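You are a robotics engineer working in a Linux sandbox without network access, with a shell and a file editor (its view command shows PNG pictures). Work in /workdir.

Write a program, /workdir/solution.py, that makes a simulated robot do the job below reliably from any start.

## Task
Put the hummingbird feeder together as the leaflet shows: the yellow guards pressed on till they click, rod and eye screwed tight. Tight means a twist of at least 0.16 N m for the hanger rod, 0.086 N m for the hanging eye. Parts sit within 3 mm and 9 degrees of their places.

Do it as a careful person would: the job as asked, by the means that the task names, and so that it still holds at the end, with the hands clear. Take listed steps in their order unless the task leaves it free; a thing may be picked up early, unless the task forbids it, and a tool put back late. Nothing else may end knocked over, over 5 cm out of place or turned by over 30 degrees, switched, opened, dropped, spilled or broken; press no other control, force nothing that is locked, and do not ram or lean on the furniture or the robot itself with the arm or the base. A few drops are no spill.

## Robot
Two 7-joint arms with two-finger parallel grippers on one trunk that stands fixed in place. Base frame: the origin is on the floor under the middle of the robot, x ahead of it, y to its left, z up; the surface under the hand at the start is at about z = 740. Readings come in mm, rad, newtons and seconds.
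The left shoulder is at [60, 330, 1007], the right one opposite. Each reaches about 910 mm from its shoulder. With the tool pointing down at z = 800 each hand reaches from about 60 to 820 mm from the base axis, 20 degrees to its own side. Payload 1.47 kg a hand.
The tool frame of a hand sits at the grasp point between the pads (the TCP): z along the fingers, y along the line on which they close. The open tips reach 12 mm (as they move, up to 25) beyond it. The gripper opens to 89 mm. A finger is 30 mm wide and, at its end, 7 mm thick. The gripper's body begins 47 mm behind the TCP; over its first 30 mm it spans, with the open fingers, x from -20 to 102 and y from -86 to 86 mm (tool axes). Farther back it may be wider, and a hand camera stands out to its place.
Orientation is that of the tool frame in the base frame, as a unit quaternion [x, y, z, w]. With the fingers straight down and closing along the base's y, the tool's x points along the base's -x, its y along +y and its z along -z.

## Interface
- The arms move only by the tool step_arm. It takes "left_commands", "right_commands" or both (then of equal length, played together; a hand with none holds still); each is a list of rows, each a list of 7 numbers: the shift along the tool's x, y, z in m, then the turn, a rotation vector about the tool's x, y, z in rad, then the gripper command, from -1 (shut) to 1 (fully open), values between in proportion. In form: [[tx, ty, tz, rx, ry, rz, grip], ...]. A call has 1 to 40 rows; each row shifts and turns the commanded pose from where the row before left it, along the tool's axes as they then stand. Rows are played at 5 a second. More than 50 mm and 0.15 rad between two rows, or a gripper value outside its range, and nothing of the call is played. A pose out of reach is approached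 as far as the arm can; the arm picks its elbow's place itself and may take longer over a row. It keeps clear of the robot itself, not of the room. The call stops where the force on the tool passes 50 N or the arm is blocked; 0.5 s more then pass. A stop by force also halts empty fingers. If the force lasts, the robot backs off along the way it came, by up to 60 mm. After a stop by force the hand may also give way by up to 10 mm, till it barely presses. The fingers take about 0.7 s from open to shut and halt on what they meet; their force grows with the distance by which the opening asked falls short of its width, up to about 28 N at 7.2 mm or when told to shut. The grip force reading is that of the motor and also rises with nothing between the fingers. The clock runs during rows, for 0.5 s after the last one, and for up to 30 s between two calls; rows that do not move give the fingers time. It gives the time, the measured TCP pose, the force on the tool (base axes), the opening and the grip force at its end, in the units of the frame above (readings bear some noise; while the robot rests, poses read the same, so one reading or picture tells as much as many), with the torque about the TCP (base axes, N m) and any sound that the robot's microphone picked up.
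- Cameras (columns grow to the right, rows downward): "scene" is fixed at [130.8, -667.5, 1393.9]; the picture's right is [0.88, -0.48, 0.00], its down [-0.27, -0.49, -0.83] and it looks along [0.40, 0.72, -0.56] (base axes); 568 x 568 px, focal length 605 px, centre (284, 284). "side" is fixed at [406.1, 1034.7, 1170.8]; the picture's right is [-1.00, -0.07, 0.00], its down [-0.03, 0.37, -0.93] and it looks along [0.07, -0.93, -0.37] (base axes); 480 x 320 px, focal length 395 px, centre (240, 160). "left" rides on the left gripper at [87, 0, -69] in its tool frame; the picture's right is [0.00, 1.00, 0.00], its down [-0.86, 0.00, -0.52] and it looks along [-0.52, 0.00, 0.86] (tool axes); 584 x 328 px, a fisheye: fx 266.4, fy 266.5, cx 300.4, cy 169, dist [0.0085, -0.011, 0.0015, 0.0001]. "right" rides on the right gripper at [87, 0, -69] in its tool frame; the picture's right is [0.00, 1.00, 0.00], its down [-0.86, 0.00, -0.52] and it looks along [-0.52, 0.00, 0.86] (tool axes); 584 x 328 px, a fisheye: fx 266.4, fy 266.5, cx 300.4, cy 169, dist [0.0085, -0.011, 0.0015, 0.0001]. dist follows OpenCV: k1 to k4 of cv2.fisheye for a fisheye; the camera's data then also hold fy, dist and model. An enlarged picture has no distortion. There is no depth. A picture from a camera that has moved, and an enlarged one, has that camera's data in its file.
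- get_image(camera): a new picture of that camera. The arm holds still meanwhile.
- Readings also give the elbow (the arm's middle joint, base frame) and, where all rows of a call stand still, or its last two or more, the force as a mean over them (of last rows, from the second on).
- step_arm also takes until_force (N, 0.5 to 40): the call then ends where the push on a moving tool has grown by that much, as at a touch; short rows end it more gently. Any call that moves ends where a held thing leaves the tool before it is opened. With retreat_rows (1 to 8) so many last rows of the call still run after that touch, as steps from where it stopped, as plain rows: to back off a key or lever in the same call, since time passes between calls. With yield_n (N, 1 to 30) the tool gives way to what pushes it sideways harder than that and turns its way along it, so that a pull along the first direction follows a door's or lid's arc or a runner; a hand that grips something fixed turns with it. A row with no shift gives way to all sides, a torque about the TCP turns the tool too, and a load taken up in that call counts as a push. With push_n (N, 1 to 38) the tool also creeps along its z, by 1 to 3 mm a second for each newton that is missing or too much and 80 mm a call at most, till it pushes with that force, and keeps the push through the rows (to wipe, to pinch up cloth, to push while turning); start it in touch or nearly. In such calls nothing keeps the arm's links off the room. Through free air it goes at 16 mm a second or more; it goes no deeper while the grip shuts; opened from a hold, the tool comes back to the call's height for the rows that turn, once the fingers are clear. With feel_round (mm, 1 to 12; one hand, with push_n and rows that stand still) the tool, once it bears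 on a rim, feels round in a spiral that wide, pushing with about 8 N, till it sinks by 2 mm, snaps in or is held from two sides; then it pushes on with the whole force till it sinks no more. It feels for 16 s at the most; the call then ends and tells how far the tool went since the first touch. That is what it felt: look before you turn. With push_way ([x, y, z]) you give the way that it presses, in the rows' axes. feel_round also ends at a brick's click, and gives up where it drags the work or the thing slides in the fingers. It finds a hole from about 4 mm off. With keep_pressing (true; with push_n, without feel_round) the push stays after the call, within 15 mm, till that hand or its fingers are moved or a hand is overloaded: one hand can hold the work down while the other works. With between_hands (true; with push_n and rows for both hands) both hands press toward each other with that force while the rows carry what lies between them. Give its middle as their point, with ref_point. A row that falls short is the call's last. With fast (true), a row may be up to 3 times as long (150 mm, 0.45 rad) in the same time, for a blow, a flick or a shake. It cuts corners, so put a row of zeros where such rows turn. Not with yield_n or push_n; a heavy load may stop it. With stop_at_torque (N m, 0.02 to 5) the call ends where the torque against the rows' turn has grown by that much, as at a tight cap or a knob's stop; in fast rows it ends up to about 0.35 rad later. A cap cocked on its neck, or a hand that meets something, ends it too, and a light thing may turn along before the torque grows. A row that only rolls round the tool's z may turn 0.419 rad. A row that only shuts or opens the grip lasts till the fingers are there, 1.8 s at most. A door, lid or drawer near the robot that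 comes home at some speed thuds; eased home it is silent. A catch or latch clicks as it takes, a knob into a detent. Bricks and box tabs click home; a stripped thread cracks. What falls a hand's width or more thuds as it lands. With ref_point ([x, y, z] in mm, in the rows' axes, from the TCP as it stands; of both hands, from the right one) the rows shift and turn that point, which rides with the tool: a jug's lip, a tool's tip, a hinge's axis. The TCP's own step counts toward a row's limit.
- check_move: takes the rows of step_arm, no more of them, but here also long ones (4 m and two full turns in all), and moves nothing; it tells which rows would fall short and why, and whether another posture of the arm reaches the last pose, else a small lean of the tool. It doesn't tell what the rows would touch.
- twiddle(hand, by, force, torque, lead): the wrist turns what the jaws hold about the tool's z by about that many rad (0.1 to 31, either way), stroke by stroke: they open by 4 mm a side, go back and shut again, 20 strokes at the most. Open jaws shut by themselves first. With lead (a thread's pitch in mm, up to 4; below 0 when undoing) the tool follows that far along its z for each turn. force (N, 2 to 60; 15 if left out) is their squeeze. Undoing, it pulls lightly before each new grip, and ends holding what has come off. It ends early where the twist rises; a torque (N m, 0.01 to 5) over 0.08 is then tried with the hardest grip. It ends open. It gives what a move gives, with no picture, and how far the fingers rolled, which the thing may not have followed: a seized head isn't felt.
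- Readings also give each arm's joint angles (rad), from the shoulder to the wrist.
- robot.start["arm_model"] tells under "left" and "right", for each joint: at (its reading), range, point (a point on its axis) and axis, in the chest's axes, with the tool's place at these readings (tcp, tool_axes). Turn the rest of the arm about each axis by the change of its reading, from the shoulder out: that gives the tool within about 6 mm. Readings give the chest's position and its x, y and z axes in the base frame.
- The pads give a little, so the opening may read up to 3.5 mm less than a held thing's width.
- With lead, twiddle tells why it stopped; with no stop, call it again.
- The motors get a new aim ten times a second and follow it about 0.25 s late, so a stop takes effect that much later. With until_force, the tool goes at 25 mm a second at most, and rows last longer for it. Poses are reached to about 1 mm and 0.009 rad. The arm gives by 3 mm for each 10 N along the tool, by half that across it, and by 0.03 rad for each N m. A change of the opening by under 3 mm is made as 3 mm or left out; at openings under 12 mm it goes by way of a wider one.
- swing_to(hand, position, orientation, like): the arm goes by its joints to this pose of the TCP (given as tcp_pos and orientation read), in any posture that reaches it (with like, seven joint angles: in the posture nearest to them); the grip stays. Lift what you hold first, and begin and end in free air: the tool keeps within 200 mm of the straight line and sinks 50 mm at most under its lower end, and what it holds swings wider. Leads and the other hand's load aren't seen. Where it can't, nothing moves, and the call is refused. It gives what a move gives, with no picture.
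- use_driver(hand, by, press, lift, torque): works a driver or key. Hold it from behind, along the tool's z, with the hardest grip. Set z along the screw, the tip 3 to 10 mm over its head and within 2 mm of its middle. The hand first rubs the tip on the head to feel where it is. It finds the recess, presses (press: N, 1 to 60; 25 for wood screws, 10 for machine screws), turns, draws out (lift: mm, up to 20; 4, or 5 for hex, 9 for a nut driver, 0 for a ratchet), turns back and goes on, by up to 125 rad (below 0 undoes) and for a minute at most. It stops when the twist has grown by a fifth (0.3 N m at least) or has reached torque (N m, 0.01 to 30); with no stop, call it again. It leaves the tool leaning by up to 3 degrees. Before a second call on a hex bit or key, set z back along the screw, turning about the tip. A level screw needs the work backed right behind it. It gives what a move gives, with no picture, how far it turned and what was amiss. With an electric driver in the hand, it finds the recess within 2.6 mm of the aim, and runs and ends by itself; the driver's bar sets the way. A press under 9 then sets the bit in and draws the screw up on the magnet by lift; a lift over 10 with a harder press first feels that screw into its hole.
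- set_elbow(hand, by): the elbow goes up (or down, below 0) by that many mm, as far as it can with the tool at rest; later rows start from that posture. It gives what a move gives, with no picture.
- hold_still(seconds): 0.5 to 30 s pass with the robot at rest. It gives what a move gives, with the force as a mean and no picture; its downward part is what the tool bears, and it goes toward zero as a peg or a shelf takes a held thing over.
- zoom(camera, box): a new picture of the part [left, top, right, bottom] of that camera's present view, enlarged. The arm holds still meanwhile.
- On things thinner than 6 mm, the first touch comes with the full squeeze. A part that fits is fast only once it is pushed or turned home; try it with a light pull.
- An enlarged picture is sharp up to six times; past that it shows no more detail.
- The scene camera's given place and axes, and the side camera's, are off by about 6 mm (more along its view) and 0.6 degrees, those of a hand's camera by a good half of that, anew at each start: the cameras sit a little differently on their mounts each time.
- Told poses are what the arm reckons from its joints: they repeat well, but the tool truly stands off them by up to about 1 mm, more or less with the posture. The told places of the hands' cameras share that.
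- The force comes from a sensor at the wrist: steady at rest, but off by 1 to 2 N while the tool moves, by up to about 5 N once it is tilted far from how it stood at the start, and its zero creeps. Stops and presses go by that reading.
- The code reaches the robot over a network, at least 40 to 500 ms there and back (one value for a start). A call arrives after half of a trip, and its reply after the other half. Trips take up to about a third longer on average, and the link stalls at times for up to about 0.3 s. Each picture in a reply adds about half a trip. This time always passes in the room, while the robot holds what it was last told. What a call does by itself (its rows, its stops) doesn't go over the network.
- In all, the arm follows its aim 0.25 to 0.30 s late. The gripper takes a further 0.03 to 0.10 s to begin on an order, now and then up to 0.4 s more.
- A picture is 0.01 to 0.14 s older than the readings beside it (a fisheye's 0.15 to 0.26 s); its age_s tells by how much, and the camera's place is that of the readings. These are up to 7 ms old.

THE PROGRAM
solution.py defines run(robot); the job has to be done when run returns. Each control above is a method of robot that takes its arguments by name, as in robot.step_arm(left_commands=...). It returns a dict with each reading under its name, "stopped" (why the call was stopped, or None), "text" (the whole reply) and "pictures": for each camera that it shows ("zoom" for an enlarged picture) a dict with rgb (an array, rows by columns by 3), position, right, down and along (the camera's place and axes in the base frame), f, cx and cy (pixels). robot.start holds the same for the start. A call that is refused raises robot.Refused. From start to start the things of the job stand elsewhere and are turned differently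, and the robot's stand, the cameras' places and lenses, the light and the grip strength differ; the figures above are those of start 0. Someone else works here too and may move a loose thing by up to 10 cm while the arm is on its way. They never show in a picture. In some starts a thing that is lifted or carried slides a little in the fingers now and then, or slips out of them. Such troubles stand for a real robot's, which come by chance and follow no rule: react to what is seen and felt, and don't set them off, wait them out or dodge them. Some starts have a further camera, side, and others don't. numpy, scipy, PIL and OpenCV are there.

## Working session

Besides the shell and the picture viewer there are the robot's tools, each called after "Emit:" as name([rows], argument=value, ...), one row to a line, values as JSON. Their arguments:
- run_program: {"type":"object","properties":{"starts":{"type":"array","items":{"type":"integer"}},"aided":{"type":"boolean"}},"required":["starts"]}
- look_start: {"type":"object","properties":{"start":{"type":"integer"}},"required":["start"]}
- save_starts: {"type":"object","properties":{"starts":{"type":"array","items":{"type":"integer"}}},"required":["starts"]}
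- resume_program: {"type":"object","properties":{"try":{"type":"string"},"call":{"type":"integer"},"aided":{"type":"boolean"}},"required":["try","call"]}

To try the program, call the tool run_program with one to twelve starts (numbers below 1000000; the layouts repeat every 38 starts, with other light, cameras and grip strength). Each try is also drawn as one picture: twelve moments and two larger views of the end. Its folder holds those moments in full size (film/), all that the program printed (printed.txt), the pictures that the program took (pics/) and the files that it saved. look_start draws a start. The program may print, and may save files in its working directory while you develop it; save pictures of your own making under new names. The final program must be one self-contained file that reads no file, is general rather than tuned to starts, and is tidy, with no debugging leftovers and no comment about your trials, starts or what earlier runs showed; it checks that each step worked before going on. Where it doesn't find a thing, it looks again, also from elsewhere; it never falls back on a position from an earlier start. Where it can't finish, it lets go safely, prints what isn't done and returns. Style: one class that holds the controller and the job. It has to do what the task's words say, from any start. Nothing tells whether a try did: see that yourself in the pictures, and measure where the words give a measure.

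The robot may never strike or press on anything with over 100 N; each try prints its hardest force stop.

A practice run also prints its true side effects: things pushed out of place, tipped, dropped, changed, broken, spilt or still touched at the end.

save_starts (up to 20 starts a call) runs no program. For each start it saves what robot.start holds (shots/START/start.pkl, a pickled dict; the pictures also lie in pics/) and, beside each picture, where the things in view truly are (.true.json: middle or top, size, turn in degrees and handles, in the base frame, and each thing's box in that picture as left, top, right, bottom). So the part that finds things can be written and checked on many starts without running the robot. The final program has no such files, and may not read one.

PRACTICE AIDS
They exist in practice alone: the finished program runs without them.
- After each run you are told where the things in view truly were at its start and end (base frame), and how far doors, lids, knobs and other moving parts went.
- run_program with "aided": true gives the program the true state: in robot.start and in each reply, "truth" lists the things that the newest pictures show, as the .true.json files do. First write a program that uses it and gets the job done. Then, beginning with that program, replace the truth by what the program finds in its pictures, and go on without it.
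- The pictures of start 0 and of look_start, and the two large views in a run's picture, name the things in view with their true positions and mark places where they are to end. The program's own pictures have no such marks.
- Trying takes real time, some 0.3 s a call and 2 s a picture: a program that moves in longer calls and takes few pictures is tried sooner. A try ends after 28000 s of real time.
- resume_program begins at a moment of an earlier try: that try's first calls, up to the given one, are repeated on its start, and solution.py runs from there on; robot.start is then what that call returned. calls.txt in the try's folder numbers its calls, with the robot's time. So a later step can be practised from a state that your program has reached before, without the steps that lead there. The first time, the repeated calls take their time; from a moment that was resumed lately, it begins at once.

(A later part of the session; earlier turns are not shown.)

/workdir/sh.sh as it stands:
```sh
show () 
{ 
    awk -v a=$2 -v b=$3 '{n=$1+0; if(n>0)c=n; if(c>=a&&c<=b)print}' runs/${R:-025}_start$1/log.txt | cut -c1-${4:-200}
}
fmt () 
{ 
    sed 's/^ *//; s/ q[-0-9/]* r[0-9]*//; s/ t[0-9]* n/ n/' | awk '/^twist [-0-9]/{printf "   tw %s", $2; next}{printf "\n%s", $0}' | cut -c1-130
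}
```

```bash
cd /workdir; sed -n 775,830p runs/025_start125/log.txt | cut -c1-230; echo ......; sed -n 822,862p runs/025_start132/log.txt | cut -c1-230; cat /tmp/opt2.py; cat runs/025_start125/printed.txt | tail -5
```

```text
  656 R t984 n17  [517.1 -45.6 227.6] e [ 0.3 -0.5 -0.5] y36 q46/-16/-6 r2852 F [ 0.4  0.  -0.7] Mz 0.02 w 48.8 
  657 fit load [516.71 -45.96 213.44] d [ 0.02 -0.   -0.  ] yaw 35.7 (-0.0) lean 0.2 share 0.91 moat [516.0, -46.0] y-36.0 t0 z[198. 223.] | flower [498.0, -58.0] y-56.0 t0 z[40. 50.] | guard [498.0, -58.0] y38.0 t0 z[50. 65.]
  658 fit feeder [537.81 -31.3   -0.  ] d [ 1.2  -0.48 -0.  ] yaw 36.0 (-0.0) lean 0.0 share 0.84 basin [537.0, -31.0] y128.0 t0 z[ 0. 68.] | cover [537.0, -31.0] y-56.0 t0 z[36. 60.] | rod [537.0, -31.0] y124.0 t0 z[ 56. 185.]
  659 R t986 n3  [538.2 -31.2 227. ] e [-0.  -0.3 -1.1] y36 q45/-16/-7 r2857 F [ 0.7 -0.4 -0.7] Mz 0.02 w 48.8 
  660 R t987 n3  [538.5 -31.  218.7] e [ 0.3 -0.1 -0.4] y36 q45/-15/-7 r2858 F [ 0.7 -0.1 -0.7] Mz 0.02 w 48.8 
  661 R t992 n20 {'until_force': 4.0} [538.5 -30.9 180.1] e [0.3 0.  1. ] y36 q45/-15/-8 r2866 F [-0.1 -1.   3. ] Mz 0.03 w 48.8 
 662 R t994 n1  [538.5 -30.9 180. ] e [0.3 0.  0.9] y36 q45/-15/-7 r2873 F [ 0.9 -0.3 -0.3] Mz 0.02 w 62.2 
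 663 R t996 n6  [538.1 -31.2 248.3] e [-0.1 -0.3 -0.8] y36 q44/-14/-7 r2874 F [ 0.8 -0.2 -0.3] Mz 0.02 w 62.2 
 > check_seat right moat@[538. -31. 152.]
  664 fit feeder [538.24 -31.39  -0.  ] d [ 0.43 -0.1  -0.  ] yaw 36.0 (-0.0) lean 0.0 share 0.61 moat [538.0, -31.0] y-36.0 t0 z[151. 175.] | basin [537.0, -31.0] y128.0 t0 z[ 0. 68.] | cover [537.0, -31.0] y-56.0 t0 z[36. 60.]
  665 fit moat [538.23 -31.44 151.7 ] d [-0.01 -0.04 -0.  ] yaw 36.0 (-0.0) lean 0.0 share 0.65 moat [538.0, -31.0] y-36.0 t0 z[151. 175.] | basin [537.0, -31.0] y128.0 t0 z[ 0. 68.] | cover [537.0, -31.0] y-56.0 t0 z[36. 60.]
 ==== step 23 screw_on ('eye',) call 665 cpu 73 real 2877
 > shift eye@[554. 116.  10.]
  > pick plan(left eye cost 15.6 yaw -45 pitch 54 h1 -> [618. 148.  30.] yaw -18 pitch -18)
   666 R t999 n11  [ 380.  -440.3  249.1] e [ 0.  -0.3 -0.9] y0 q20/-32/-3 r2880 F [ 0.9  0.2 -0.6] Mz 0.02 w 62.2 
   667 L t1001 n1  [378.9 439.  249.7] e [-1.1 -1.  -0.3] y0 q13/-27/-6 r2881 F [ 0.4 -0.2 -0. ] Mz 0.01 w 32.9 
   668 L t1004 n15  [536.4 132.   96.2] e [-1.   0.4 -2.2] y-45 q125/-106/-70 r2884 F [ 0.5 -0.6 -0. ] Mz 0.0 w 32.9 
   669 L t1006 n3  [536.5 132.1  96.2] e [-0.9  0.5 -2.2] y-45 q125/-106/-70 r2885 F [ 0.2 -0.4  0.2] Mz -0.01 w 32.9 
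   670 L t1007 n4  [537.7 131.8  98.4] e [ 0.3  0.2 -0. ] y-45 q125/-105/-70 r2886 F [ 0.1 -0.8 -0. ] Mz 0.03 w 32.9 
   > scan left
   672 fit eye [550.3  112.25  10.5 ] d [-3.22 -3.25  0.  ] yaw -131.4 (+3.6) lean 89.9 share 0.52 
   673 L t1009 n5  [532.7 127.1  53.3] e [-0.5 -0.2 -0.4] y-41 q133/-114/-71 r2890 F [ 0.4 -0.7  0.2] Mz 0.02 w 32.9 
   674 L t1011 n6 {'until_force': 5.0} [533.6 127.1  28.6] e [ 0.4 -0.2  0.2] y-41 q134/-117/-72 r2892 F [ 0.1 -0.9 -0.1] Mz 0.07 w 32.9 
   675 L t1012 n1  [533.6 127.2  28.5] e [ 0.4 -0.1  0.1] y-41 q134/-117/-72 r2894 F [ 0.3 -0.7  0.1] Mz 0.0 w 21.5 
   676 L t1014 n4  [533.7 127.1  48.1] e [ 0.5 -0.2 -0.3] y-41 q133/-114/-71 r2897 F [ 0.2 -0.8 -0.1] Mz 0.05 w 21.5 
  > set_down left . inf
   677 L t1018 n15  [618.5 147.6  45.2] e [ 0.6 -0.5 -0.3] y-18 q174/-140/16 r2905 F [0.3 0.1 0. ] Mz 0.02 w 21.5 
   678 L t1020 n11  [382.3 440.5 250. ] e [ 2.3  0.5 -0. ] y0 q115/-142/-39 r2910 F [ 0.2 -0.1  0.1] Mz 0.01 w 21.5 
   679 REFUSED swing_to it found no way there; nothing moved
 PRINT Setback: it found no way there; nothing moved. 
 > recover
  > let_go
   680 R t1022 n1  [ 379.7 -440.4  249. ] e [-0.3 -0.4 -1. ] y0 q21/-33/-2 r2912 F [ 0.6 -0.2 -0.6] Mz 0.02 w 74.0 
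   > set_down left .
    681 L t1025 n13  [534.7 126.6  42.7] e [ 1.2 -0.5 -0.8] y-42 q165/-147/-176 r2918 F [ 0.3 -0.9  0.3] Mz 0.05 w 21.5 
    682 L t1028 n13  [381.2 441.2 250. ] e [ 1.2  1.2 -0. ] y0 q117/-144/-38 r2924 F [0.2 0.1 0. ] Mz 0.01 w 21.5 
    683 REFUSED swing_to it found no way there; nothing moved
 PRINT Setback: it found no way there; nothing moved. 
 > recover
  > let_go
   684 R t1029 n1  [ 379.7 -440.4  248.9] e [-0.3 -0.4 -1.1] y0 q21/-33/-2 r2927 F [ 0.5 -0.2 -0.4] Mz 0.01 w 85.8 
   > set_down left .
    685 L t1032 n13  [534.1 126.7  43. ] e [ 0.6 -0.4 -0.5] y-42 q165/-147/-175 r2935 F [ 0.4 -0.4  0.1] Mz -0.01 w 21.5 
    686 L t1036 n13  [381.7 440.8 250.1] e [1.7 0.8 0.1] y0 q117/-143/-38 r2942 F [ 0.4 -0.2  0.1] Mz 0.01 w 21.5 
    687 REFUSED swing_to it found no way there; nothing moved
 PRINT Setback: it found no way there; nothing moved. 
 > recover
  > let_go
   688 R t1037 n1  [ 380.  -440.3  249.1] e [ 0.  -0.3 -0.9] y0 q21/-33/-2 r2944 F [ 0.8 -0.1 -0.5] Mz 0.02 w 88.8 
   > set_down left .
    689 L t1040 n13  [534.4 126.9  43.5] e [ 0.9 -0.2 -0. ] y-42 q164/-146/-176 r2951 F [ 0.1 -0.5 -0.2] Mz 0.03 w 21.5 
    690 L t1044 n13  [381.3 441.  250.1] e [1.3 1.  0.1] y0 q117/-144/-38 r2957 F [ 0.4  0.1 -0.1] Mz 0.0 w 21.5 
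    691 REFUSED swing_to it found no way there; nothing moved
 PRINT Setback: it found no way there; nothing moved. 
 > recover
  > let_go
......
  711 R t1288 n13  [538.3 -13.7 227.3] e [-0.5  0.7 -0.4] y40 q71/-48/-20 r3905 F [ 0.   0.1 -0. ] Mz 0.02 w 49.6 
  712 fit load [538.11 -13.72 213.55] d [-0.02 -0.02 -0.  ] yaw 9.6 (-0.0) lean 0.0 share 0.61 moat [540.0, -15.0] y-106.0 t0 z[199. 223.] | flower [523.0, -29.0] y-21.0 t0 z[40. 50.] | guard [523.0, -29.0] y29.0 t0 z[50. 65.]
  713 fit feeder [557.68   2.1   -0.  ] d [-0.16  0.44  0.  ] yaw 39.7 (-0.0) lean 0.0 share 0.69 cover [559.0, 1.0] y129.0 t0 z[36. 60.] | basin [560.0, 0.0] y135.0 t0 z[ 0. 68.] | rod [560.0, 0.0] y39.0 t0 z[ 56. 185.]
  714 R t1291 n3  [558.1   2.5 227.4] e [ 0.2  0.4 -0.3] y40 q67/-46/-20 r3914 F [-0.2  0.1 -0.1] Mz 0.01 w 49.6 
  715 R t1293 n3  [557.5   2.9 218.8] e [-0.4  0.8  0.1] y40 q67/-45/-20 r3917 F [-0.5 -0.  -0.3] Mz 0.01 w 49.6 
  716 R t1294 n2  [557.6   2.8 218.9] e [-0.5  1.2  0.3] y40 q67/-45/-20 r3919 F [-0.5 -0.3 -0.1] Mz 0.01 w 49.6 
  717 R t1296 n2  [558.2   1.9 218.7] e [-0.1  0.8  0.2] y40 q67/-45/-20 r3922 F [-0.4  0.  -0.1] Mz 0.01 w 49.6 
  718 R t1301 n20 {'until_force': 4.0} [558.1   1.8 179.7] e [-0.2  0.7  1.2] y40 q67/-44/-21 r3935 F [-0.3 -0.5  2.4] Mz 0.0 w 49.6 
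 719 R t1302 n1  [558.    1.4 178.4] e [-0.3  0.3 -0.1] y40 q67/-44/-21 r3943 F [-0.4 -0.3  0.7] Mz 0.0 w 61.4 
 720 R t1304 n6  [557.9   1.8 248.1] e [-0.4  0.7 -0.4] y40 q66/-46/-19 r3946 F [-0.4 -0.2  0.2] Mz 0.0 w 61.4 
 > check_seat right moat@[558.   2. 152.]
  721 fit feeder [557.76   1.74  -0.  ] d [ 0.09 -0.36 -0.  ] yaw 39.7 (-0.0) lean 0.0 share 0.58 cover [559.0, 1.0] y129.0 t0 z[36. 60.] | moat [559.0, 0.0] y-106.0 t0 z[151. 175.] | basin [560.0, 0.0] y135.0 t0 z[ 0. 68.]
  722 fit moat [557.79   1.69 151.7 ] d [ 0.03 -0.04 -0.  ] yaw 9.7 (-0.0) lean 0.0 share 0.62 cover [559.0, 1.0] y129.0 t0 z[36. 60.] | moat [559.0, 0.0] y-106.0 t0 z[151. 175.] | basin [560.0, 0.0] y135.0 t0 z[ 0. 68.]
 ==== step 23 screw_on ('eye',) call 722 cpu 89 real 3950
 > shift eye@[ 337. -308.   11.]
  > pick plan(right eye cost 16.3 yaw -32 pitch -30 h1 -> [ 376. -136.   30.] yaw 32 pitch 42)
   723 R t1307 n1  [557.9   1.8 248. ] e [-0.4  0.7 -0.5] y40 q66/-46/-19 r3952 F [-0.2 -0.3  0. ] Mz 0.01 w 32.6 
   724 R t1311 n16  [ 353.4 -317.6  100. ] e [ 0.6  0.8 -0.8] y-32 q61/-68/19 r3959 F [-0.3 -0.3  0. ] Mz 0.0 w 32.6 
   > scan right
   726 fit eye [ 331.83 -311.27   10.61] d [-4.82 -3.    0.06] yaw 55.6 (-2.4) lean 89.9 share 0.58 
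   727 R t1314 n5  [ 347.7 -321.2   55.1] e [ 0.2  0.8 -1. ] y-34 q61/-68/6 r3966 F [-0.2 -0.2  0. ] Mz 0.0 w 32.6 
   728 R t1316 n6 {'until_force': 5.0} [ 348.4 -321.2   30.5] e [ 0.9  0.8 -0.4] y-34 q55/-62/1 r3969 F [-0.1 -0.3  0.3] Mz -0.01 w 32.6 
   729 R t1318 n1  [ 348.2 -321.    30.6] e [ 0.7  1.  -0.3] y-34 q55/-62/1 r3972 F [-0.1 -0.2  0.4] Mz -0.01 w 21.8 
   730 R t1320 n4  [ 347.9 -321.6   49.7] e [ 0.4  0.4 -1.2] y-34 q59/-66/5 r3976 F [-0.2 -0.3  0.1] Mz 0.0 w 21.8 
  > set_down right . inf
   731 R t1324 n17  [ 377.  -135.6   44.7] e [ 0.6  0.3 -0.2] y32 q160/-125/-28 r3988 F [-0.4 -0.8 -0.2] Mz 0.04 w 21.8 
   732 R t1328 n10  [ 381.  -439.8  249. ] e [ 1.   0.2 -1. ] y0 q54/-90/137 r3999 F [-0.3 -0.4  0. ] Mz 0.0 w 21.8 
   733 REFUSED swing_to it found no way there; nothing moved
 PRINT Setback: it found no way there; nothing moved. 
 > recover
  > let_go
   > set_down right .
    734 R t1331 n9  [ 347.9 -321.3   44.8] e [ 0.4  0.7 -0.8] y-34 q34/-60/157 r4007 F [-0.2 -0.1 -0.1] Mz 0.0 w 21.8 
    735 R t1333 n7 {'until_force': 4.0} [ 347.9 -321.7   29.5] e [ 0.4  0.3 10.9] y-34 q33/-58/156 r4012 F [ 0.  -0.3  0.7] Mz -0.01 w 21.8 stopped in row 6 (right hand): the force on the tool changed by as much as was asked
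    736 R t1334 n1  [ 347.9 -321.6   29.5] e [0.4 0.4 0. ] y-34 q33/-58/156 r4015 F [-0.2 -0.2 -0.1] Mz -0.02 w 32.3 
    737 R t1337 n7  [ 348.1 -321.3  126.1] e [ 0.6  0.7 -0.2] y-34 q40/-68/162 r4019 F [-0.6 -0.4  0.1] Mz -0.03 w 32.3 
    738 identify ['eye'] True -> eye [ 360.36 -328.72   10.6 ] yaw -121 lean 90 q 0.06 
 PRINT Setback: the eye is not where it was set down. 
 > recover
  > let_go
   739 R t1339 n1  [ 348.1 -321.3  126. ] e [ 0.6  0.7 -0.3] y-34 q40/-68/162 r4023 F [-0.5 -0.3 -0.4] Mz -0.05 w 44.5 
STOP=0
def hook(j):
    r=j.robot
    def show(tag,h):
        j.aim[h]=j.pose(h); log(tag,h,j.pose(h)[:3,3],np.degrees(j.last[h+'_joint angles']).round(),j.last[h+'_elbow'],j.last['time_s'],j.last['stopped'],j.last['text'].split('\n')[0][:150])
    def swing(h,P,yaw,like):
        j.last=r.swing_to(hand=h,position=[P[0],P[1],P[2]+746],orientation=Rotation.from_matrix(tool_axes(yaw)).as_quat().tolist(),like=like); show('swing',h)
    def tr(f,*a):
        try: f(*a)
        except Exception as e: log('EXC',e)
    def el(h,by):
        j.last=r.set_elbow(hand=h,by=by); show('elbow',h)
    tr(j.park,'left')
    tr(swing,'right',[599,-203,160],76,[0.4,1.19,-0.93,0.55,-2.285,-1.6,1.8])
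    tr(el,'right',200)
    tr(j.move,'right',frame([599,-203,245],tool_axes(76))); show('up','right')
    tr(j.move,'right',frame([545,-28,245],tool_axes(134))); show('over','right')
    tr(el,'right',200)
    tr(j.park,'right'); show('park','right')
    tr(swing,'left',[473,152,160],-48,[1.128,0.968,-1.185,1.737,-2.158,-1.16,1.942])
    tr(el,'left',200)
    tr(j.move,'left',frame([417,-52,245],tool_axes(68))); show('over','left')
    tr(el,'left',200)
    tr(j.park,'left'); show('park','left')
    tr(j.move,'left',frame([540,0,200],tool_axes(100))); show('over','left')
    tr(el,'left',200)
    tr(j.move,'left',frame([540,0,200],tool_axes(-150))); show('over','left')
    tr(el,'left',200)
[697] Setback: it found no way there; nothing moved.
[700] Setback: it found no way there; nothing moved.
[703] Setback: it found no way there; nothing moved.
[703] Not done: the eye, the last check.
[706] The hands could not be cleared: it found no way there; nothing moved.
```

```bash
cd /workdir; for s in 128 132; do echo == $s; grep -n -B2 -A1 "REFUSED\| swing " runs/025_start$s/log.txt | cut -c1-170 | head -90; done
```

```text
== 128
67- > touch_mat right
68-  59 L t96 n11  [380.  439.8 249.7] e [ 0.  -0.2 -0.3] y0 q45/-49/12 r227 F [ 0.2 -0.5 -0.6] Mz 0.01 w 88.7 
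69:  60 swing left [0.398, -0.586, -0.6, 2.391, -0.337, 1.267, -0.017] None
70-  61 R t100 n7  [ 438.1 -258.4   66.8] e [-1.2  1.   0.4] y11 q-9/19/-1 r233 F [0.2 0.4 0.3] Mz 0.0 w 0.0 
--
91- ==== step 6 look_round () call 77 cpu 22 real 280
92- 78 R t134 n14  [ 379.1 -439.4  248.5] e [-0.9  0.6 -1.5] y0 q-56/31/-35 r284 F [0.2 0.4 0. ] Mz 0.01 w 88.7 
93: 79 swing right [0.405, -0.585, -0.611, 2.393, -0.337, 1.264, -0.021] None
94- 80 L t140 n9  [520.3 230.3 232.2] e [-0.8 -0.4  0.9] y0 q26/-13/33 r291 F [ 0.5 -0.5 -0.8] Mz 0.04 w 88.7 
--
155-  > pick plan(right basin cost 2.1 yaw 30 pitch -0 h0 -> [542.   1.  65.] yaw 34 pitch 0)
156-   135 L t219 n8  [380.6 440.7 250.1] e [0.6 0.7 0.1] y0 q50/-51/16 r474 F [-0.2 -0.8 -0.7] Mz 0.0 w 26.4 
157:   136 swing left [0.396, -0.585, -0.6, 2.391, -0.335, 1.265, -0.019] None
158-   137 R t222 n1  [ 379.6 -441.   252. ] e [-0.4 -1.   2. ] y0 q22/-34/-1 r478 F [0.  0.3 0.2] Mz 0.01 w 19.9 
--
243-   208 R t342 n24  [ 462.7 -265.2   46.6] e [ 0.1 -0.  -0.8] y9 q143/-127/23 r671 F [-0.5  0.3  0.4] Mz 0.07 w 34.8 
244-   209 R t345 n10  [ 379.8 -438.9  250.7] e [-0.2  1.1  0.7] y0 q116/-143/-38 r676 F [0.4 0.2 0. ] Mz 0.0 w 34.8 
245:   210 REFUSED swing_to it found no way there; nothing moved
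246- PRINT Setback: it found no way there; nothing moved. 
--
251-    212 R t350 n14  [ 416.9 -448.2   43.2] e [-0.5  0.1  0.4] y54 q107/-151/-151 r686 F [ 0.9  0.4 -0.6] Mz 0.07 w 34.8 
252-    213 R t354 n14  [ 379.7 -439.3  250.3] e [-0.3  0.7  0.3] y0 q103/-134/-46 r692 F [-0.2  0.   0.2] Mz 0.01 w 34.8 
253:    214 REFUSED swing_to it found no way there; nothing moved
254- PRINT Setback: it found no way there; nothing moved. 
--
259-    216 R t359 n14  [ 417.  -448.8   42.7] e [-0.4 -0.5 -0.1] y54 q105/-148/-151 r702 F [ 0.7  0.5 -0.7] Mz 0.04 w 34.8 
260-    217 R t362 n14  [ 379.9 -439.5  250.3] e [-0.1  0.5  0.3] y0 q102/-133/-47 r709 F [ 0.2  0.3 -0.1] Mz 0.01 w 34.8 
261:    218 REFUSED swing_to it found no way there; nothing moved
262- PRINT Setback: it found no way there; nothing moved. 
--
267-    220 R t368 n14  [ 417.  -448.6   43. ] e [-0.4 -0.3  0.2] y54 q104/-147/-150 r718 F [ 0.8  0.4 -0.6] Mz 0.05 w 34.8 
268-    221 R t371 n14  [ 379.6 -439.2  251.1] e [-0.4  0.8  1.1] y0 q102/-134/-47 r723 F [0.  0.5 0. ] Mz 0.01 w 34.8 
269:    222 REFUSED swing_to it found no way there; nothing moved
270- PRINT Setback: it found no way there; nothing moved. 
--
275-    224 R t376 n14  [ 416.8 -448.    42.9] e [-0.6  0.3  0.1] y54 q105/-148/-151 r730 F [ 0.7  0.8 -0.8] Mz 0.02 w 34.8 
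276-    225 R t380 n14  [ 379.7 -439.1  251.3] e [-0.3  0.9  1.3] y0 q103/-134/-47 r736 F [0.  0.5 0.1] Mz 0.01 w 34.8 
277:    226 REFUSED swing_to it found no way there; nothing moved
278- PRINT Setback: it found no way there; nothing moved. 
--
288-  > look_at_feeder right 110
289-   230 R t388 n11  [ 379.5 -440.2  249.7] e [-0.5 -0.2 -0.3] y0 q100/-132/-48 r746 F [0.  0.5 0.1] Mz 0.01 w 0.0 
290:   231 swing right [0.41, -0.586, -0.613, 2.391, -0.34, 1.267, -0.016] None
291-   232 R t395 n12  [435.5 -59.9 232.1] e [ 0.9 -0.5  0.1] y0 q28/14/63 r754 F [ 0.2  1.1 -0.2] Mz -0.07 w 0.0 
--
345-   276 L t466 n1  [379.4 440.4 249.2] e [-0.6  0.4 -0.8] y0 q28/-39/1 r866 F [-0.4 -0.6 -1. ] Mz 0.0 w 88.7 
346-   277 R t469 n7  [ 378.6 -440.   249.6] e [-1.4  0.  -0.4] y0 q51/-52/17 r869 F [0.  0.6 0. ] Mz 0.01 w 88.7 
347:   278 swing right [0.405, -0.585, -0.609, 2.393, -0.339, 1.265, -0.016] None
348-   279 L t473 n9  [520.6 231.2 230.5] e [-0.5  0.5 -0.8] y0 q34/-21/36 r874 F [ 0.2 -1.  -1.4] Mz 0.05 w 88.7 
--
356- > pick plan(right flower cost 3.8 yaw -59 pitch -0 h0 -> [508. -35.  66.] yaw 45 pitch -0)
357-  287 L t483 n9  [378.7 440.7 249.4] e [-1.3  0.7 -0.6] y0 q32/-41/4 r893 F [-0.5 -0.6 -1.1] Mz 0.01 w 0.0 
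358:  288 swing left [0.506, -0.63, -0.684, 2.386, -0.398, 1.29, 0.037] None
359-  289 R t486 n1  [ 380.  -439.8  250. ] e [ 0.1 -0.1  0.3] y0 q23/-35/-1 r895 F [0.1 0.5 0.2] Mz 0.02 w 46.0 
--
471-  > look_at_feeder left 110
472-   379 R t628 n7  [ 379.8 -440.   250.8] e [-0.2  0.   0.8] y0 q34/-43/5 r1159 F [-0.2  0.5  0.1] Mz 0.01 w 58.0 
473:   380 swing right [0.545, -0.648, -0.71, 2.388, -0.421, 1.297, 0.065] None
474-   381 L t633 n12  [433.9  60.9 231.4] e [-0.3  0.2  0.1] y0 q34/7/65 r1164 F [-0.7 -0.8 -2. ] Mz 0.03 w 88.7 
475-   382 fit feeder [543.24  -0.64  -0.  ] d [ 0.17 -0.58  0.  ] yaw 44.9 (-0.4) lean 0.0 share 0.58 cover [543.0, 0.0] y45.0 t0 z[36. 60.] | basin [542.0, 0.0] y32.0 t
476-  > survey
477:   383 swing right [0.511, -0.632, -0.689, 2.389, -0.401, 1.288, 0.045] None
478-   384 L t639 n8  [521.2 231.8 231.1] e [ 0.1  1.1 -0.2] y0 q30/-17/35 r1172 F [-0.3 -0.3 -1.8] Mz 0.05 w 88.7 
--
512-    411 identify ['perch', 'eye'] True -> perch [484.35 180.87  -0.  ] yaw -155 lean 0 q 0.49 perch [473.0, 182.0] y-155.0 t0 z[ 0. 15.]
513-   412 R t680 n7  [ 379.6 -440.   250.5] e [-0.4  0.   0.5] y0 q32/-41/4 r1233 F [0.4 0.8 0.4] Mz 0.01 w 88.3 
514:   413 swing right [0.511, -0.63, -0.686, 2.386, -0.4, 1.293, 0.04] None
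515-   414 L t683 n9  [521.2 232.  231.3] e [0.1 1.3 0. ] y0 q30/-17/35 r1236 F [-0.4 -0.7 -1.6] Mz 0.05 w 88.7 
--
534-  > look_at_feeder left 110
535-   428 R t703 n7  [ 381.1 -439.6  249.9] e [ 1.1  0.4 -0.1] y0 q30/-40/3 r1264 F [0.1 0.7 0.1] Mz 0.0 w 58.0 
536:   429 swing right [0.501, -0.623, -0.681, 2.388, -0.394, 1.286, 0.037] None
537-   430 L t708 n12  [432.1  60.2 231.1] e [-0.2  0.8 -0.2] y0 q36/6/65 r1270 F [-0.8 -0.8 -1.9] Mz 0.04 w 0.0 
== 132
65- > touch_mat right
66-  57 L t113 n12  [378.6 440.3 249. ] e [-1.4  0.3 -1. ] y0 q40/-46/9 r249 F [-0.1  0.2 -0.1] Mz -0.01 w 89.0 
67:  58 swing left [0.396, -0.585, -0.602, 2.389, -0.333, 1.267, -0.021] None
68-  59 R t117 n9  [ 573.5 -256.    66.1] e [ 1.2 -0.9 -0.3] y8 q38/-32/-12 r255 F [ 0.1 -0.4  0.6] Mz 0.0 w 0.0 
--
495- > pick plan(left perch cost 4.3 yaw 21 pitch 0 h0 -> [606.  64.  67.] yaw 44 pitch 0)
496-  424 R t754 n12  [ 379.7 -439.   250.7] e [-0.3  1.   0.7] y0 q52/-52/18 r1473 F [-0.7 -0.3 -0.7] Mz 0.01 w 26.2 
497:  425 swing right [0.394, -0.581, -0.602, 2.391, -0.332, 1.264, -0.023] None
498-  426 L t758 n1  [380.5 440.1 251. ] e [0.5 0.1 1. ] y0 q19/-32/-3 r1478 F [ 0.   0.4 -0.7] Mz -0.03 w 25.9 
--
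847-   731 R t1324 n17  [ 377.  -135.6   44.7] e [ 0.6  0.3 -0.2] y32 q160/-125/-28 r3988 F [-0.4 -0.8 -0.2] Mz 0.04 w 21.8 
848-   732 R t1328 n10  [ 381.  -439.8  249. ] e [ 1.   0.2 -1. ] y0 q54/-90/137 r3999 F [-0.3 -0.4  0. ] Mz 0.0 w 21.8 
849:   733 REFUSED swing_to it found no way there; nothing moved
850- PRINT Setback: it found no way there; nothing moved. 
--
864-  > look_at_feeder left 110
865-   741 R t1344 n9  [ 380.7 -439.8  249.1] e [ 0.7  0.2 -0.9] y0 q55/-89/138 r4028 F [-0.4  0.  -0.1] Mz 0.01 w 44.5 
866:   742 swing right [0.396, -0.585, -0.604, 2.393, -0.332, 1.264, -0.023] None
867-   743 L t1351 n12  [448.3  60.8 230.2] e [-0.3 -0.9 -0.7] y0 q-3/42/50 r4039 F [ 1.   0.7 -0.8] Mz -0.08 w 0.0 
--
894-   766 R t1402 n17  [ 376.5 -164.1   44. ] e [ 0.6  0.5 -0.9] y28 q148/-116/-37 r4128 F [-0.6 -0.2 -0.4] Mz -0.03 w 21.8 
895-   767 R t1405 n10  [ 379.2 -439.8  250. ] e [-0.8  0.2 -0. ] y0 q94/-72/-145 r4138 F [-0.4  0.  -0.3] Mz 0.0 w 21.8 
896:   768 REFUSED swing_to it found no way there; nothing moved
897- PRINT Setback: it found no way there; nothing moved. 
--
911-  > look_at_feeder left 110
912-   776 R t1421 n9  [ 379.5 -440.4  250.5] e [-0.5 -0.4  0.5] y0 q94/-72/-147 r4168 F [-0.2  0.1 -0.1] Mz -0.01 w 45.4 
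913:   777 swing right [0.398, -0.583, -0.606, 2.391, -0.33, 1.265, -0.023] None
914-   778 L t1429 n12  [451.1  60.1 232. ] e [1.  0.  1.1] y0 q-6/45/49 r4178 F [ 1.1  0.5 -0.7] Mz -0.09 w 89.0 
--
940-   800 R t1483 n23  [ 499.4 -194.8   45.4] e [-0.4 -1.2 -0.1] y-26 q153/-138/43 r4280 F [-0.3 -0.1 -0.1] Mz 0.0 w 21.8 
941-   801 R t1486 n9  [ 379.2 -441.   251.5] e [-0.8 -1.   1.5] y0 q128/-153/-32 r4286 F [-0.1  0.2 -0.1] Mz 0.0 w 21.8 
942:   802 REFUSED swing_to it found no way there; nothing moved
943- PRINT Setback: it found no way there; nothing moved. 
--
947-    803 R t1492 n24  [ 345.8 -324.4   47.7] e [-0.6 -1.5  1.3] y142 q131/-143/-157 r4303 F [-0.6 -0.1  0. ] Mz -0.03 w 21.8 
948-    804 R t1498 n24  [ 379.9 -440.8  251.5] e [-0.1 -0.8  1.5] y0 q116/-143/-38 r4318 F [-0.4 -0.3 -0.3] Mz 0.01 w 21.8 
949:    805 REFUSED swing_to it found no way there; nothing moved
950- PRINT Setback: it found no way there; nothing moved. 
--
960-  > look_at_feeder left 110
961-   809 R t1513 n11  [ 379.7 -440.1  250. ] e [-0.3 -0.1 -0. ] y0 q117/-144/-38 r4349 F [-0.2 -0.2 -0.1] Mz 0.0 w 0.0 
962:   810 swing right [0.393, -0.581, -0.597, 2.393, -0.335, 1.264, -0.023] None
963-   811 L t1519 n12  [450.9  60.4 231.2] e [0.7 0.3 0.3] y0 q-8/46/48 r4358 F [ 1.1  0.8 -0.6] Mz -0.12 w 89.0 
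--
989-   833 R t1571 n22  [ 409.1 -160.4   44.4] e [-0.4  0.2 -0.3] y-17 q141/-120/48 r4459 F [-0.3 -0.2 -0.6] Mz 0.0 w 21.8 
990-   834 R t1574 n9  [ 379.7 -439.7  250.2] e [-0.3  0.3  0.2] y0 q122/-148/-35 r4467 F [-0.3  0.2 -0.3] Mz 0.0 w 21.8 
991:   835 REFUSED swing_to it found no way there; nothing moved
992- PRINT Setback: it found no way there; nothing moved. 
--
996-   836 R t1579 n20  [ 340.7 -459.1   43.4] e [ 0.4  0.2 -0.3] y101 q98/-144/-154 r4481 F [-0.3  0.  -0.4] Mz -0.03 w 21.8 
997-   837 R t1584 n20  [ 379.9 -439.2  249.8] e [-0.1  0.8 -0.2] y0 q102/-133/-47 r4494 F [-0.8 -0.3 -0.4] Mz 0.0 w 21.8 
998:   838 REFUSED swing_to it found no way there; nothing moved
999- PRINT The hands could not be cleared: it found no way there; nothing moved. 
```

```bash
cd /workdir; grep -h -B1 " swing " runs/02[2-5]_start*/log.txt | grep -v "^--" | sed 's/ r[0-9]* F.*w / w /' | cut -c1-140 | paste - - | awk '{$1=$1};1' | cut -c1-200 | grep -E "q-?(1[0-9][0-9]|[7-9][0-9])/" | head -60
```

```text
150 L t221 n7 [379.4 439.2 248.2] e [-0.6 -0.8 -1.8] y0 q131/-154/-32 w 88.8 151 swing left [0.401, -0.592, -0.604, 2.395, -0.34, 1.265, -0.016] None
889 L t1470 n16 [380.1 440.1 248.1] e [ 0.1 0.1 -1.9] y0 q128/-153/-33 w 38.4 890 swing left [0.4, -0.588, -0.604, 2.393, -0.339, 1.267, -0.019] None
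290 R t393 n11 [ 378.8 -440.1 249.9] e [-1.2 -0.1 -0.1] y0 q-130/129/16 w 29.1 291 swing right [0.4, -0.586, -0.606, 2.391, -0.335, 1.265, -0.017] None
117 R t188 n10 [ 379.8 -440.2 250. ] e [-0.2 -0.2 -0. ] y0 q-130/129/16 w 88.7 118 swing right [0.396, -0.583, -0.599, 2.389, -0.335, 1.267, -0.017] None
145 R t247 n10 [ 379. -440.2 249.6] e [-1. -0.2 -0.4] y0 q115/-142/-39 w 20.1 146 swing right [0.401, -0.588, -0.606, 2.391, -0.337, 1.267, -0.016] None
3 R t8 n6 [ 379.3 -440. 250.2] e [-0.7 0. 0.2] y0 q113/-141/-40 w 88.8 4 swing right [0.4, -0.588, -0.604, 2.391, -0.339, 1.267, -0.016] None
142 R t239 n10 [ 380.4 -439. 251.5] e [0.4 1. 1.5] y0 q-127/128/18 w 88.8 143 swing right [0.405, -0.586, -0.607, 2.389, -0.339, 1.269, -0.019] None
138 L t218 n8 [379. 440.4 250.5] e [-1. 0.4 0.5] y0 q104/-135/-46 w 33.2 139 swing left [0.4, -0.59, -0.602, 2.391, -0.339, 1.267, -0.019] None
85 L t145 n7 [380.5 440.5 250.1] e [0.5 0.5 0.1] y0 q130/-154/-32 w 88.9 86 swing left [0.405, -0.585, -0.607, 2.389, -0.337, 1.269, -0.019] None
907 L t1418 n22 [380. 440.3 249.5] e [ 0. 0.3 -0.5] y0 q-127/127/19 w 26.0 908 swing left [0.396, -0.586, -0.6, 2.393, -0.333, 1.262, -0.019] None
660 R t1097 n8 [ 380.7 -441.1 248.9] e [ 0.7 -1.1 -1.1] y0 q112/-140/-41 w 32.8 661 swing right [0.4, -0.586, -0.602, 2.389, -0.34, 1.269, -0.016] None
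174 L t256 n12 [380.6 441.3 248.9] e [ 0.6 1.3 -1.1] y0 q120/-147/-37 w 40.4 175 swing left [0.394, -0.588, -0.6, 2.395, -0.333, 1.262, -0.021] None
3 R t8 n7 [ 379.9 -440.1 250.1] e [-0.1 -0.1 0.1] y0 q-134/131/13 w 88.8 4 swing right [0.398, -0.585, -0.6, 2.388, -0.335, 1.269, -0.019] None
607 L t937 n10 [378.4 440.1 249.4] e [-1.6 0.1 -0.6] y0 q-118/126/26 w 38.4 608 swing left [0.401, -0.583, -0.604, 2.388, -0.337, 1.271, -0.017] None
167 R t252 n13 [ 380.2 -440.1 249.7] e [ 0.2 -0.1 -0.3] y0 q-129/128/16 w 20.4 168 swing right [0.401, -0.586, -0.604, 2.389, -0.337, 1.271, -0.017] None
230 R t388 n11 [ 379.5 -440.2 249.7] e [-0.5 -0.2 -0.3] y0 q100/-132/-48 w 0.0 231 swing right [0.41, -0.586, -0.613, 2.391, -0.34, 1.267, -0.016] None
3 R t8 n7 [ 379.8 -439.9 249.6] e [-0.2 0.1 -0.4] y0 q113/-141/-40 w 88.7 4 swing right [0.389, -0.583, -0.599, 2.391, -0.328, 1.264, -0.026] None
776 R t1421 n9 [ 379.5 -440.4 250.5] e [-0.5 -0.4 0.5] y0 q94/-72/-147 w 45.4 777 swing right [0.398, -0.583, -0.606, 2.391, -0.33, 1.265, -0.023] None
809 R t1513 n11 [ 379.7 -440.1 250. ] e [-0.3 -0.1 -0. ] y0 q117/-144/-38 w 0.0 810 swing right [0.393, -0.581, -0.597, 2.393, -0.335, 1.264, -0.023] None
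```

```bash
cd /workdir; grep -n "identify.*flower" runs/025_start128/log.txt | cut -c1-210; . ./sh.sh; show 128 196 262 190 | grep -v "^ *[0-9]* [LR] t" 
```

```text
13:   13 identify ['flower'] True -> flower [ 739.21 -244.15   -0.  ] yaw 9 lean 0 q 0.63 flower [745.0, -248.0] y-21.0 t0 z[ 0. 10.]
15:   15 identify ['flower'] True -> flower [ 717.07 -359.     -0.  ] yaw 44 lean 0 q 0.61 flower [722.0, -365.0] y14.0 t0 z[ 0. 10.]
16:   16 identify ['flower'] True -> flower [ 515.63 -426.91   -0.  ] yaw 4 lean 0 q 0.60 flower [516.0, -432.0] y34.0 t0 z[ 0. 10.]
38:   38 identify ['flower'] True -> flower [ 425.75 -429.8    -0.  ] yaw -4 lean 0 q 0.53 flower [425.0, -439.0] y-96.0 t0 z[ 0. 10.]
39:   39 identify ['flower'] False -> flower [ 387.88 -504.36    9.4 ] yaw 0 lean 179 q 0.00 
102:   89 identify ['flower'] True -> flower [ 743.45 -248.92    0.  ] yaw 9 lean 0 q 0.68 flower [745.0, -248.0] y-21.0 t0 z[ 0. 10.]
104:   91 identify ['flower'] True -> flower [ 721.33 -366.      0.  ] yaw 45 lean 0 q 0.63 flower [722.0, -365.0] y14.0 t0 z[ 0. 10.]
105:   92 identify ['flower'] True -> flower [ 514.79 -434.39    0.  ] yaw 1 lean 0 q 0.43 flower [516.0, -432.0] y34.0 t0 z[ 0. 10.]
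131:   118 identify ['flower'] False -> flower [ 415.57 -513.35   -1.08] yaw 0 lean 20 q 0.00 
132:   119 identify ['flower'] True -> flower [ 423.57 -441.88    9.4 ] yaw -5 lean 180 q 0.38 flower [425.0, -439.0] y-96.0 t0 z[ 0. 10.]
133:   119 identify ['flower'] True -> flower [ 423.57 -441.88    9.4 ] yaw -5 lean 180 q 0.38 flower [425.0, -439.0] y-96.0 t0 z[ 0. 10.]
309:    249 identify ['flower'] False -> flower [ 411.01 -509.01   -0.88] yaw 48 lean 20 q 0.00 
310:    250 identify ['flower'] True -> flower [ 382.91 -436.8     9.4 ] yaw 12 lean 180 q 0.40 flower [385.0, -434.0] y-79.0 t0 z[ 0. 10.]
311:    250 identify ['flower'] True -> flower [ 382.91 -436.8     9.4 ] yaw 12 lean 180 q 0.40 flower [385.0, -434.0] y-79.0 t0 z[ 0. 10.]
329:   265 identify ['flower'] True -> flower [ 436.98 -240.09   16.88] yaw 105 lean 90 q 0.18 flower [442.0, -239.0] y-76.0 t90 z[-2. 37.]
342:    273 identify ['flower'] True -> flower [ 436.5  -241.56   16.88] yaw 104 lean 90 q 0.28 flower [442.0, -239.0] y-76.0 t90 z[-2. 37.]
354:    285 identify ['flower'] True -> flower [ 438.66 -241.93   16.86] yaw 104 lean 90 q 0.34 flower [442.0, -239.0] y-76.0 t90 z[-2. 37.]
427:    344 identify ['flower'] True -> flower [ 651.42 -271.4     0.  ] yaw 9 lean 0 q 0.76 flower [652.0, -270.0] y-21.0 t0 z[ 0. 10.]
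484:    390 identify ['flower'] True -> flower [ 436.5  -241.05   16.87] yaw 104 lean 90 q 0.29 flower [442.0, -239.0] y-76.0 t90 z[-2. 37.]
485:    391 identify ['perch', 'eye'] False -> perch [568.54  42.42  39.73] yaw 63 lean 2 q 0.00 flower [577.0, 33.0] y15.0 t0 z[40. 50.]
490:    396 identify ['flower'] True -> flower [ 436.32 -241.67   16.88] yaw 104 lean 90 q 0.39 flower [442.0, -239.0] y-76.0 t90 z[-2. 37.]
491:    397 identify ['flower'] False -> flower [ 380.9  -520.61    9.31] yaw 0 lean 179 q 0.00 
510:    409 identify ['flower'] True -> flower [ 436.71 -241.18   16.88] yaw 104 lean 90 q 0.30 flower [442.0, -239.0] y-76.0 t90 z[-2. 37.]
511:    410 identify ['perch', 'eye'] False -> perch [552.47  47.93  39.64] yaw 80 lean 0 q 0.00 flower [577.0, 33.0] y15.0 t0 z[40. 50.]
521:    420 identify ['flower'] True -> flower [ 438.54 -241.36   16.85] yaw 104 lean 90 q 0.35 flower [442.0, -239.0] y-76.0 t90 z[-2. 37.]
547:    439 identify ['flower'] True -> flower [ 436.6  -241.26   16.88] yaw 104 lean 90 q 0.29 flower [442.0, -239.0] y-76.0 t90 z[-2. 37.]
548:    440 identify ['perch', 'eye'] False -> perch [568.64  42.06  39.85] yaw 63 lean 2 q 0.00 flower [577.0, 33.0] y15.0 t0 z[40. 50.]
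555:    447 identify ['flower'] False -> flower [ 411.42 -509.73   -0.79] yaw 48 lean 19 q 0.00 
556:    448 identify ['flower'] True -> flower [ 436.27 -241.42   16.88] yaw 104 lean 90 q 0.39 flower [442.0, -239.0] y-76.0 t90 z[-2. 37.]
579:    464 identify ['flower'] True -> flower [ 436.69 -241.34   16.87] yaw 104 lean 90 q 0.28 flower [442.0, -239.0] y-76.0 t90 z[-2. 37.]
580:    465 identify ['perch', 'eye'] False -> perch [569.1   41.79  39.78] yaw 63 lean 2 q 0.00 flower [577.0, 33.0] y15.0 t0 z[40. 50.]
585:    470 identify ['flower'] True -> flower [ 436.43 -241.64   16.88] yaw 104 lean 90 q 0.39 flower [442.0, -239.0] y-76.0 t90 z[-2. 37.]
586:    471 identify ['flower'] False -> flower [ 382.52 -520.51    9.4 ] yaw 1 lean 179 q 0.00 
609:    487 identify ['flower'] True -> flower [ 436.71 -241.11   16.87] yaw 104 lean 90 q 0.30 flower [442.0, -239.0] y-76.0 t90 z[-2. 37.]
610:    488 identify ['perch', 'eye'] False -> perch [568.74  42.73  39.76] yaw 63 lean 1 q 0.00 flower [577.0, 33.0] y15.0 t0 z[40. 50.]
615:    493 identify ['flower'] False -> flower [ 412.13 -508.62   -0.81] yaw 48 lean 20 q 0.00 
616:    494 identify ['flower'] True -> flower [ 436.18 -240.55   16.88] yaw 104 lean 90 q 0.37 flower [442.0, -239.0] y-76.0 t90 z[-2. 37.]
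643:    514 identify ['flower'] True -> flower [ 436.65 -240.82   16.88] yaw 104 lean 90 q 0.30 flower [442.0, -239.0] y-76.0 t90 z[-2. 37.]
644:    515 identify ['perch', 'eye'] False -> perch [568.51  42.95  40.02] yaw 63 lean 1 q 0.00 flower [577.0, 33.0] y15.0 t0 z[40. 50.]
649:    520 identify ['flower'] False -> flower [ 412.58 -508.39   -0.92] yaw 48 lean 20 q 0.00 
650:    521 identify ['flower'] True -> flower [ 436.49 -241.01   16.87] yaw 104 lean 90 q 0.42 flower [442.0, -239.0] y-76.0 t90 z[-2. 37.]
673:    537 identify ['flower'] True -> flower [ 436.82 -240.66   16.88] yaw 104 lean 90 q 0.29 flower [442.0, -239.0] y-76.0 t90 z[-2. 37.]
674:    538 identify ['perch', 'eye'] False -> perch [569.1   42.84  40.  ] yaw 63 lean 2 q 0.00 flower [577.0, 33.0] y15.0 t0 z[40. 50.]
679:    543 identify ['flower'] False -> flower [ 412.89 -508.58   -0.8 ] yaw 48 lean 19 q 0.00 
680:    544 identify ['flower'] True -> flower [ 436.47 -240.89   16.88] yaw 104 lean 90 q 0.40 flower [442.0, -239.0] y-76.0 t90 z[-2. 37.]
 > check_seat left cover@[543.  -0.  36.]
  198 fit feeder [542.87  -0.18   0.  ] d [ 0.28 -0.01  0.  ] yaw 45.1 (+0.1) lean 0.0 share 0.85 cover [543.0, 0.0] y45.0 t0 z[36. 60.] | basin [542.0, 0.0] y32.0 t0 z[ 0. 68.]
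 ==== step 9 add ('flower', 1) call 198 cpu 44 real 639
 > shift flower@[ 424. -442.    9.]
  > pick plan(right flower cost 15.5 yaw 55 pitch 54 h0 -> [ 463. -265.   32.] yaw 9 pitch -30)
   > scan right
   203 fit flower [ 424.31 -438.77    9.4 ] d [ 0.74  3.11 -0.  ] yaw -5.8 (-1.1) lean 180.0 share 0.92 flower [425.0, -439.0] y-96.0 t0 z[ 0. 10.]
  > set_down right . inf
   210 REFUSED swing_to it found no way there; nothing moved
 PRINT Setback: it found no way there; nothing moved. 
 > recover
  > let_go
   > set_down right .
    214 REFUSED swing_to it found no way there; nothing moved
 PRINT Setback: it found no way there; nothing moved. 
 > recover
  > let_go
   > set_down right .
    218 REFUSED swing_to it found no way there; nothing moved
 PRINT Setback: it found no way there; nothing moved. 
 > recover
  > let_go
   > set_down right .
    222 REFUSED swing_to it found no way there; nothing moved
 PRINT Setback: it found no way there; nothing moved. 
 > recover
  > let_go
   > set_down right .
    226 REFUSED swing_to it found no way there; nothing moved
 PRINT Setback: it found no way there; nothing moved. 
 > recover
  > let_go
   > set_down right .
 PRINT Setback: the flower slipped out of the fingers. 
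 > recover
  > let_go
  > look_at_feeder right 110
   231 swing right [0.41, -0.586, -0.613, 2.391, -0.34, 1.267, -0.016] None
   233 fit feeder [540.94  -1.14  -0.  ] d [-1.93 -0.95 -0.  ] yaw 45.1 (+0.1) lean 0.0 share 0.75 basin [542.0, 0.0] y32.0 t0 z[ 0. 68.] | cover [543.0, 0.0] y45.0 t0 z[36. 60.]
  > survey
   > scan right
    237 identify ['perch', 'eye'] False -> perch [542.8   49.02  39.82] yaw 88 lean 1 q 0.00 
    238 identify ['perch', 'eye'] True -> perch [484.43 181.63  -0.  ] yaw -155 lean 0 q 0.51 perch [473.0, 182.0] y-155.0 t0 z[ 0. 15.]
   > scan left
   > scan left
   > scan right
    249 identify ['flower'] False -> flower [ 411.01 -509.01   -0.88] yaw 48 lean 20 q 0.00 
    250 identify ['flower'] True -> flower [ 382.91 -436.8     9.4 ] yaw 12 lean 180 q 0.40 flower [385.0, -434.0] y-79.0 t0 z[ 0. 10.]
    250 identify ['flower'] True -> flower [ 382.91 -436.8     9.4 ] yaw 12 lean 180 q 0.40 flower [385.0, -434.0] y-79.0 t0 z[ 0. 10.]
 > shift flower@[ 383. -437.    9.]
  > pick plan(right flower cost 17.0 yaw 12 pitch 54 h0 -> [ 462. -234.   32.] yaw 13 pitch -30)
   > scan right
   256 fit flower [ 384.37 -434.09    9.4 ] d [1.46 2.72 0.  ] yaw 10.9 (-0.6) lean 180.0 share 0.93 flower [385.0, -434.0] y-79.0 t0 z[ 0. 10.]
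  > set_down right . inf
```

```bash
cd /workdir; ls runs/025_start128/ | grep -E "f0(038|119|203|250|256|265|285|29[0-9]|3[0-7][0-9])" | head -50; . ./sh.sh; show 128 336 378 190 | grep -v "^ *[0-9]* [LR] t"
```

```text
f0038_id_flower.jpg
f0119_id_flower.jpg
f0203_flower.jpg
f0250_id_flower.jpg
f0256_flower.jpg
f0265_id_flower.jpg
f0285_id_flower.jpg
f0292_none.jpg
f0293_flower.jpg
f0297_load.jpg
f0300_load.jpg
f0301_feeder.jpg
f0309_feeder.jpg
f0310_flower.jpg
f0313_flower.jpg
f0317_load.jpg
f0320_load.jpg
f0321_feeder.jpg
f0329_feeder.jpg
f0330_flower.jpg
f0333_id_perch.jpg
f0334_flower.jpg
f0340_feeder.jpg
f0344_id_flower.jpg
f0345_id_perch.jpg
f0346_id_perch.jpg
f0355_none.jpg
f0356_flower.jpg
f0360_load.jpg
f0363_load.jpg
f0364_feeder.jpg
f0372_feeder.jpg
f0373_flower.jpg
f0376_flower.jpg
 PRINT Setback: the fingers did not close on the flower. 
 > recover
  > let_go
  > look_at_feeder right 110
   340 fit feeder [541.15  -1.46  -0.  ] d [-1.61 -1.11 -0.  ] yaw 45.1 (-0.2) lean 0.0 share 0.63 basin [542.0, 0.0] y32.0 t0 z[ 0. 68.] | cover [543.0, 0.0] y45.0 t0 z[36. 60.]
  > survey
   > scan right
    344 identify ['flower'] True -> flower [ 651.42 -271.4     0.  ] yaw 9 lean 0 q 0.76 flower [652.0, -270.0] y-21.0 t0 z[ 0. 10.]
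    345 identify ['perch', 'eye'] False -> perch [535.58  48.31  39.88] yaw 96 lean 0 q 0.00 
    346 identify ['perch', 'eye'] True -> perch [484.43 181.05  -0.  ] yaw -155 lean 0 q 0.50 perch [473.0, 182.0] y-155.0 t0 z[ 0. 15.]
   > scan left
 > pick plan(right flower cost 4.1 yaw 9 pitch 0 h0 -> [574.  32.  66.] yaw 45 pitch -0)
  > scan right
   355 identify ['perch', 'eye'] nothing [751.38 -37.79   0.  ]
  356 fit flower [ 652.34 -270.1     0.  ] d [0.92 1.3  0.  ] yaw 8.8 (-0.4) lean 0.0 share 0.87 flower [652.0, -270.0] y-21.0 t0 z[ 0. 10.]
  360 fit load [ 651.51 -269.17    5.  ] d [-0.82  0.84  0.  ] yaw 8.9 (+0.1) lean 0.0 share 0.81 flower [652.0, -269.0] y-22.0 t0 z[ 0. 10.]
 > put_on right .
  363 fit load [561.97  19.44  85.7 ] d [-0.06 -0.03  0.  ] yaw 45.0 (+0.0) lean 0.2 share 0.90 flower [563.0, 19.0] y15.0 t0 z[81. 91.] | cover [543.0, 0.0] y45.0 t0 z[36. 60.] | basin [542
  364 fit feeder [542.43  -0.12  -0.  ] d [ 1.27  1.35 -0.  ] yaw 45.3 (+0.2) lean 0.0 share 0.78 basin [542.0, 0.0] y32.0 t0 z[ 0. 68.] | cover [543.0, 0.0] y45.0 t0 z[36. 60.] | flower [56
 > check_seat right flower@[575.  33.  40.]
  372 fit feeder [543.07  -0.06  -0.  ] d [ 0.64  0.06 -0.  ] yaw 45.3 (+0.0) lean 0.0 share 0.71 cover [543.0, 0.0] y45.0 t0 z[36. 60.] | basin [542.0, 0.0] y32.0 t0 z[ 0. 68.]
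  373 fit flower [576.34  32.75  39.7 ] d [ 0.23 -0.61  0.  ] yaw 45.4 (+0.1) lean 0.0 share 0.91 flower [577.0, 33.0] y15.0 t0 z[40. 50.]
 ==== step 12 add ('flower', 4) call 373 cpu 74 real 1146
 > shift flower@[ 439. -242.   17.]
  > pick plan(right flower cost 14.4 yaw 14 pitch -30 h0 -> [ 428. -271.   30.] yaw 9 pitch 36)
   > scan right
   376 fit flower [ 436.28 -239.3    16.84] d [-2.38  2.63 -0.02] yaw 91.7 (-12.4) lean 89.8 share 0.24 flower [442.0, -239.0] y-76.0 t90 z[-2. 37.]
 PRINT Setback: the flower is not where it was. 
 > recover
  > let_go
  > look_at_feeder left 110
```

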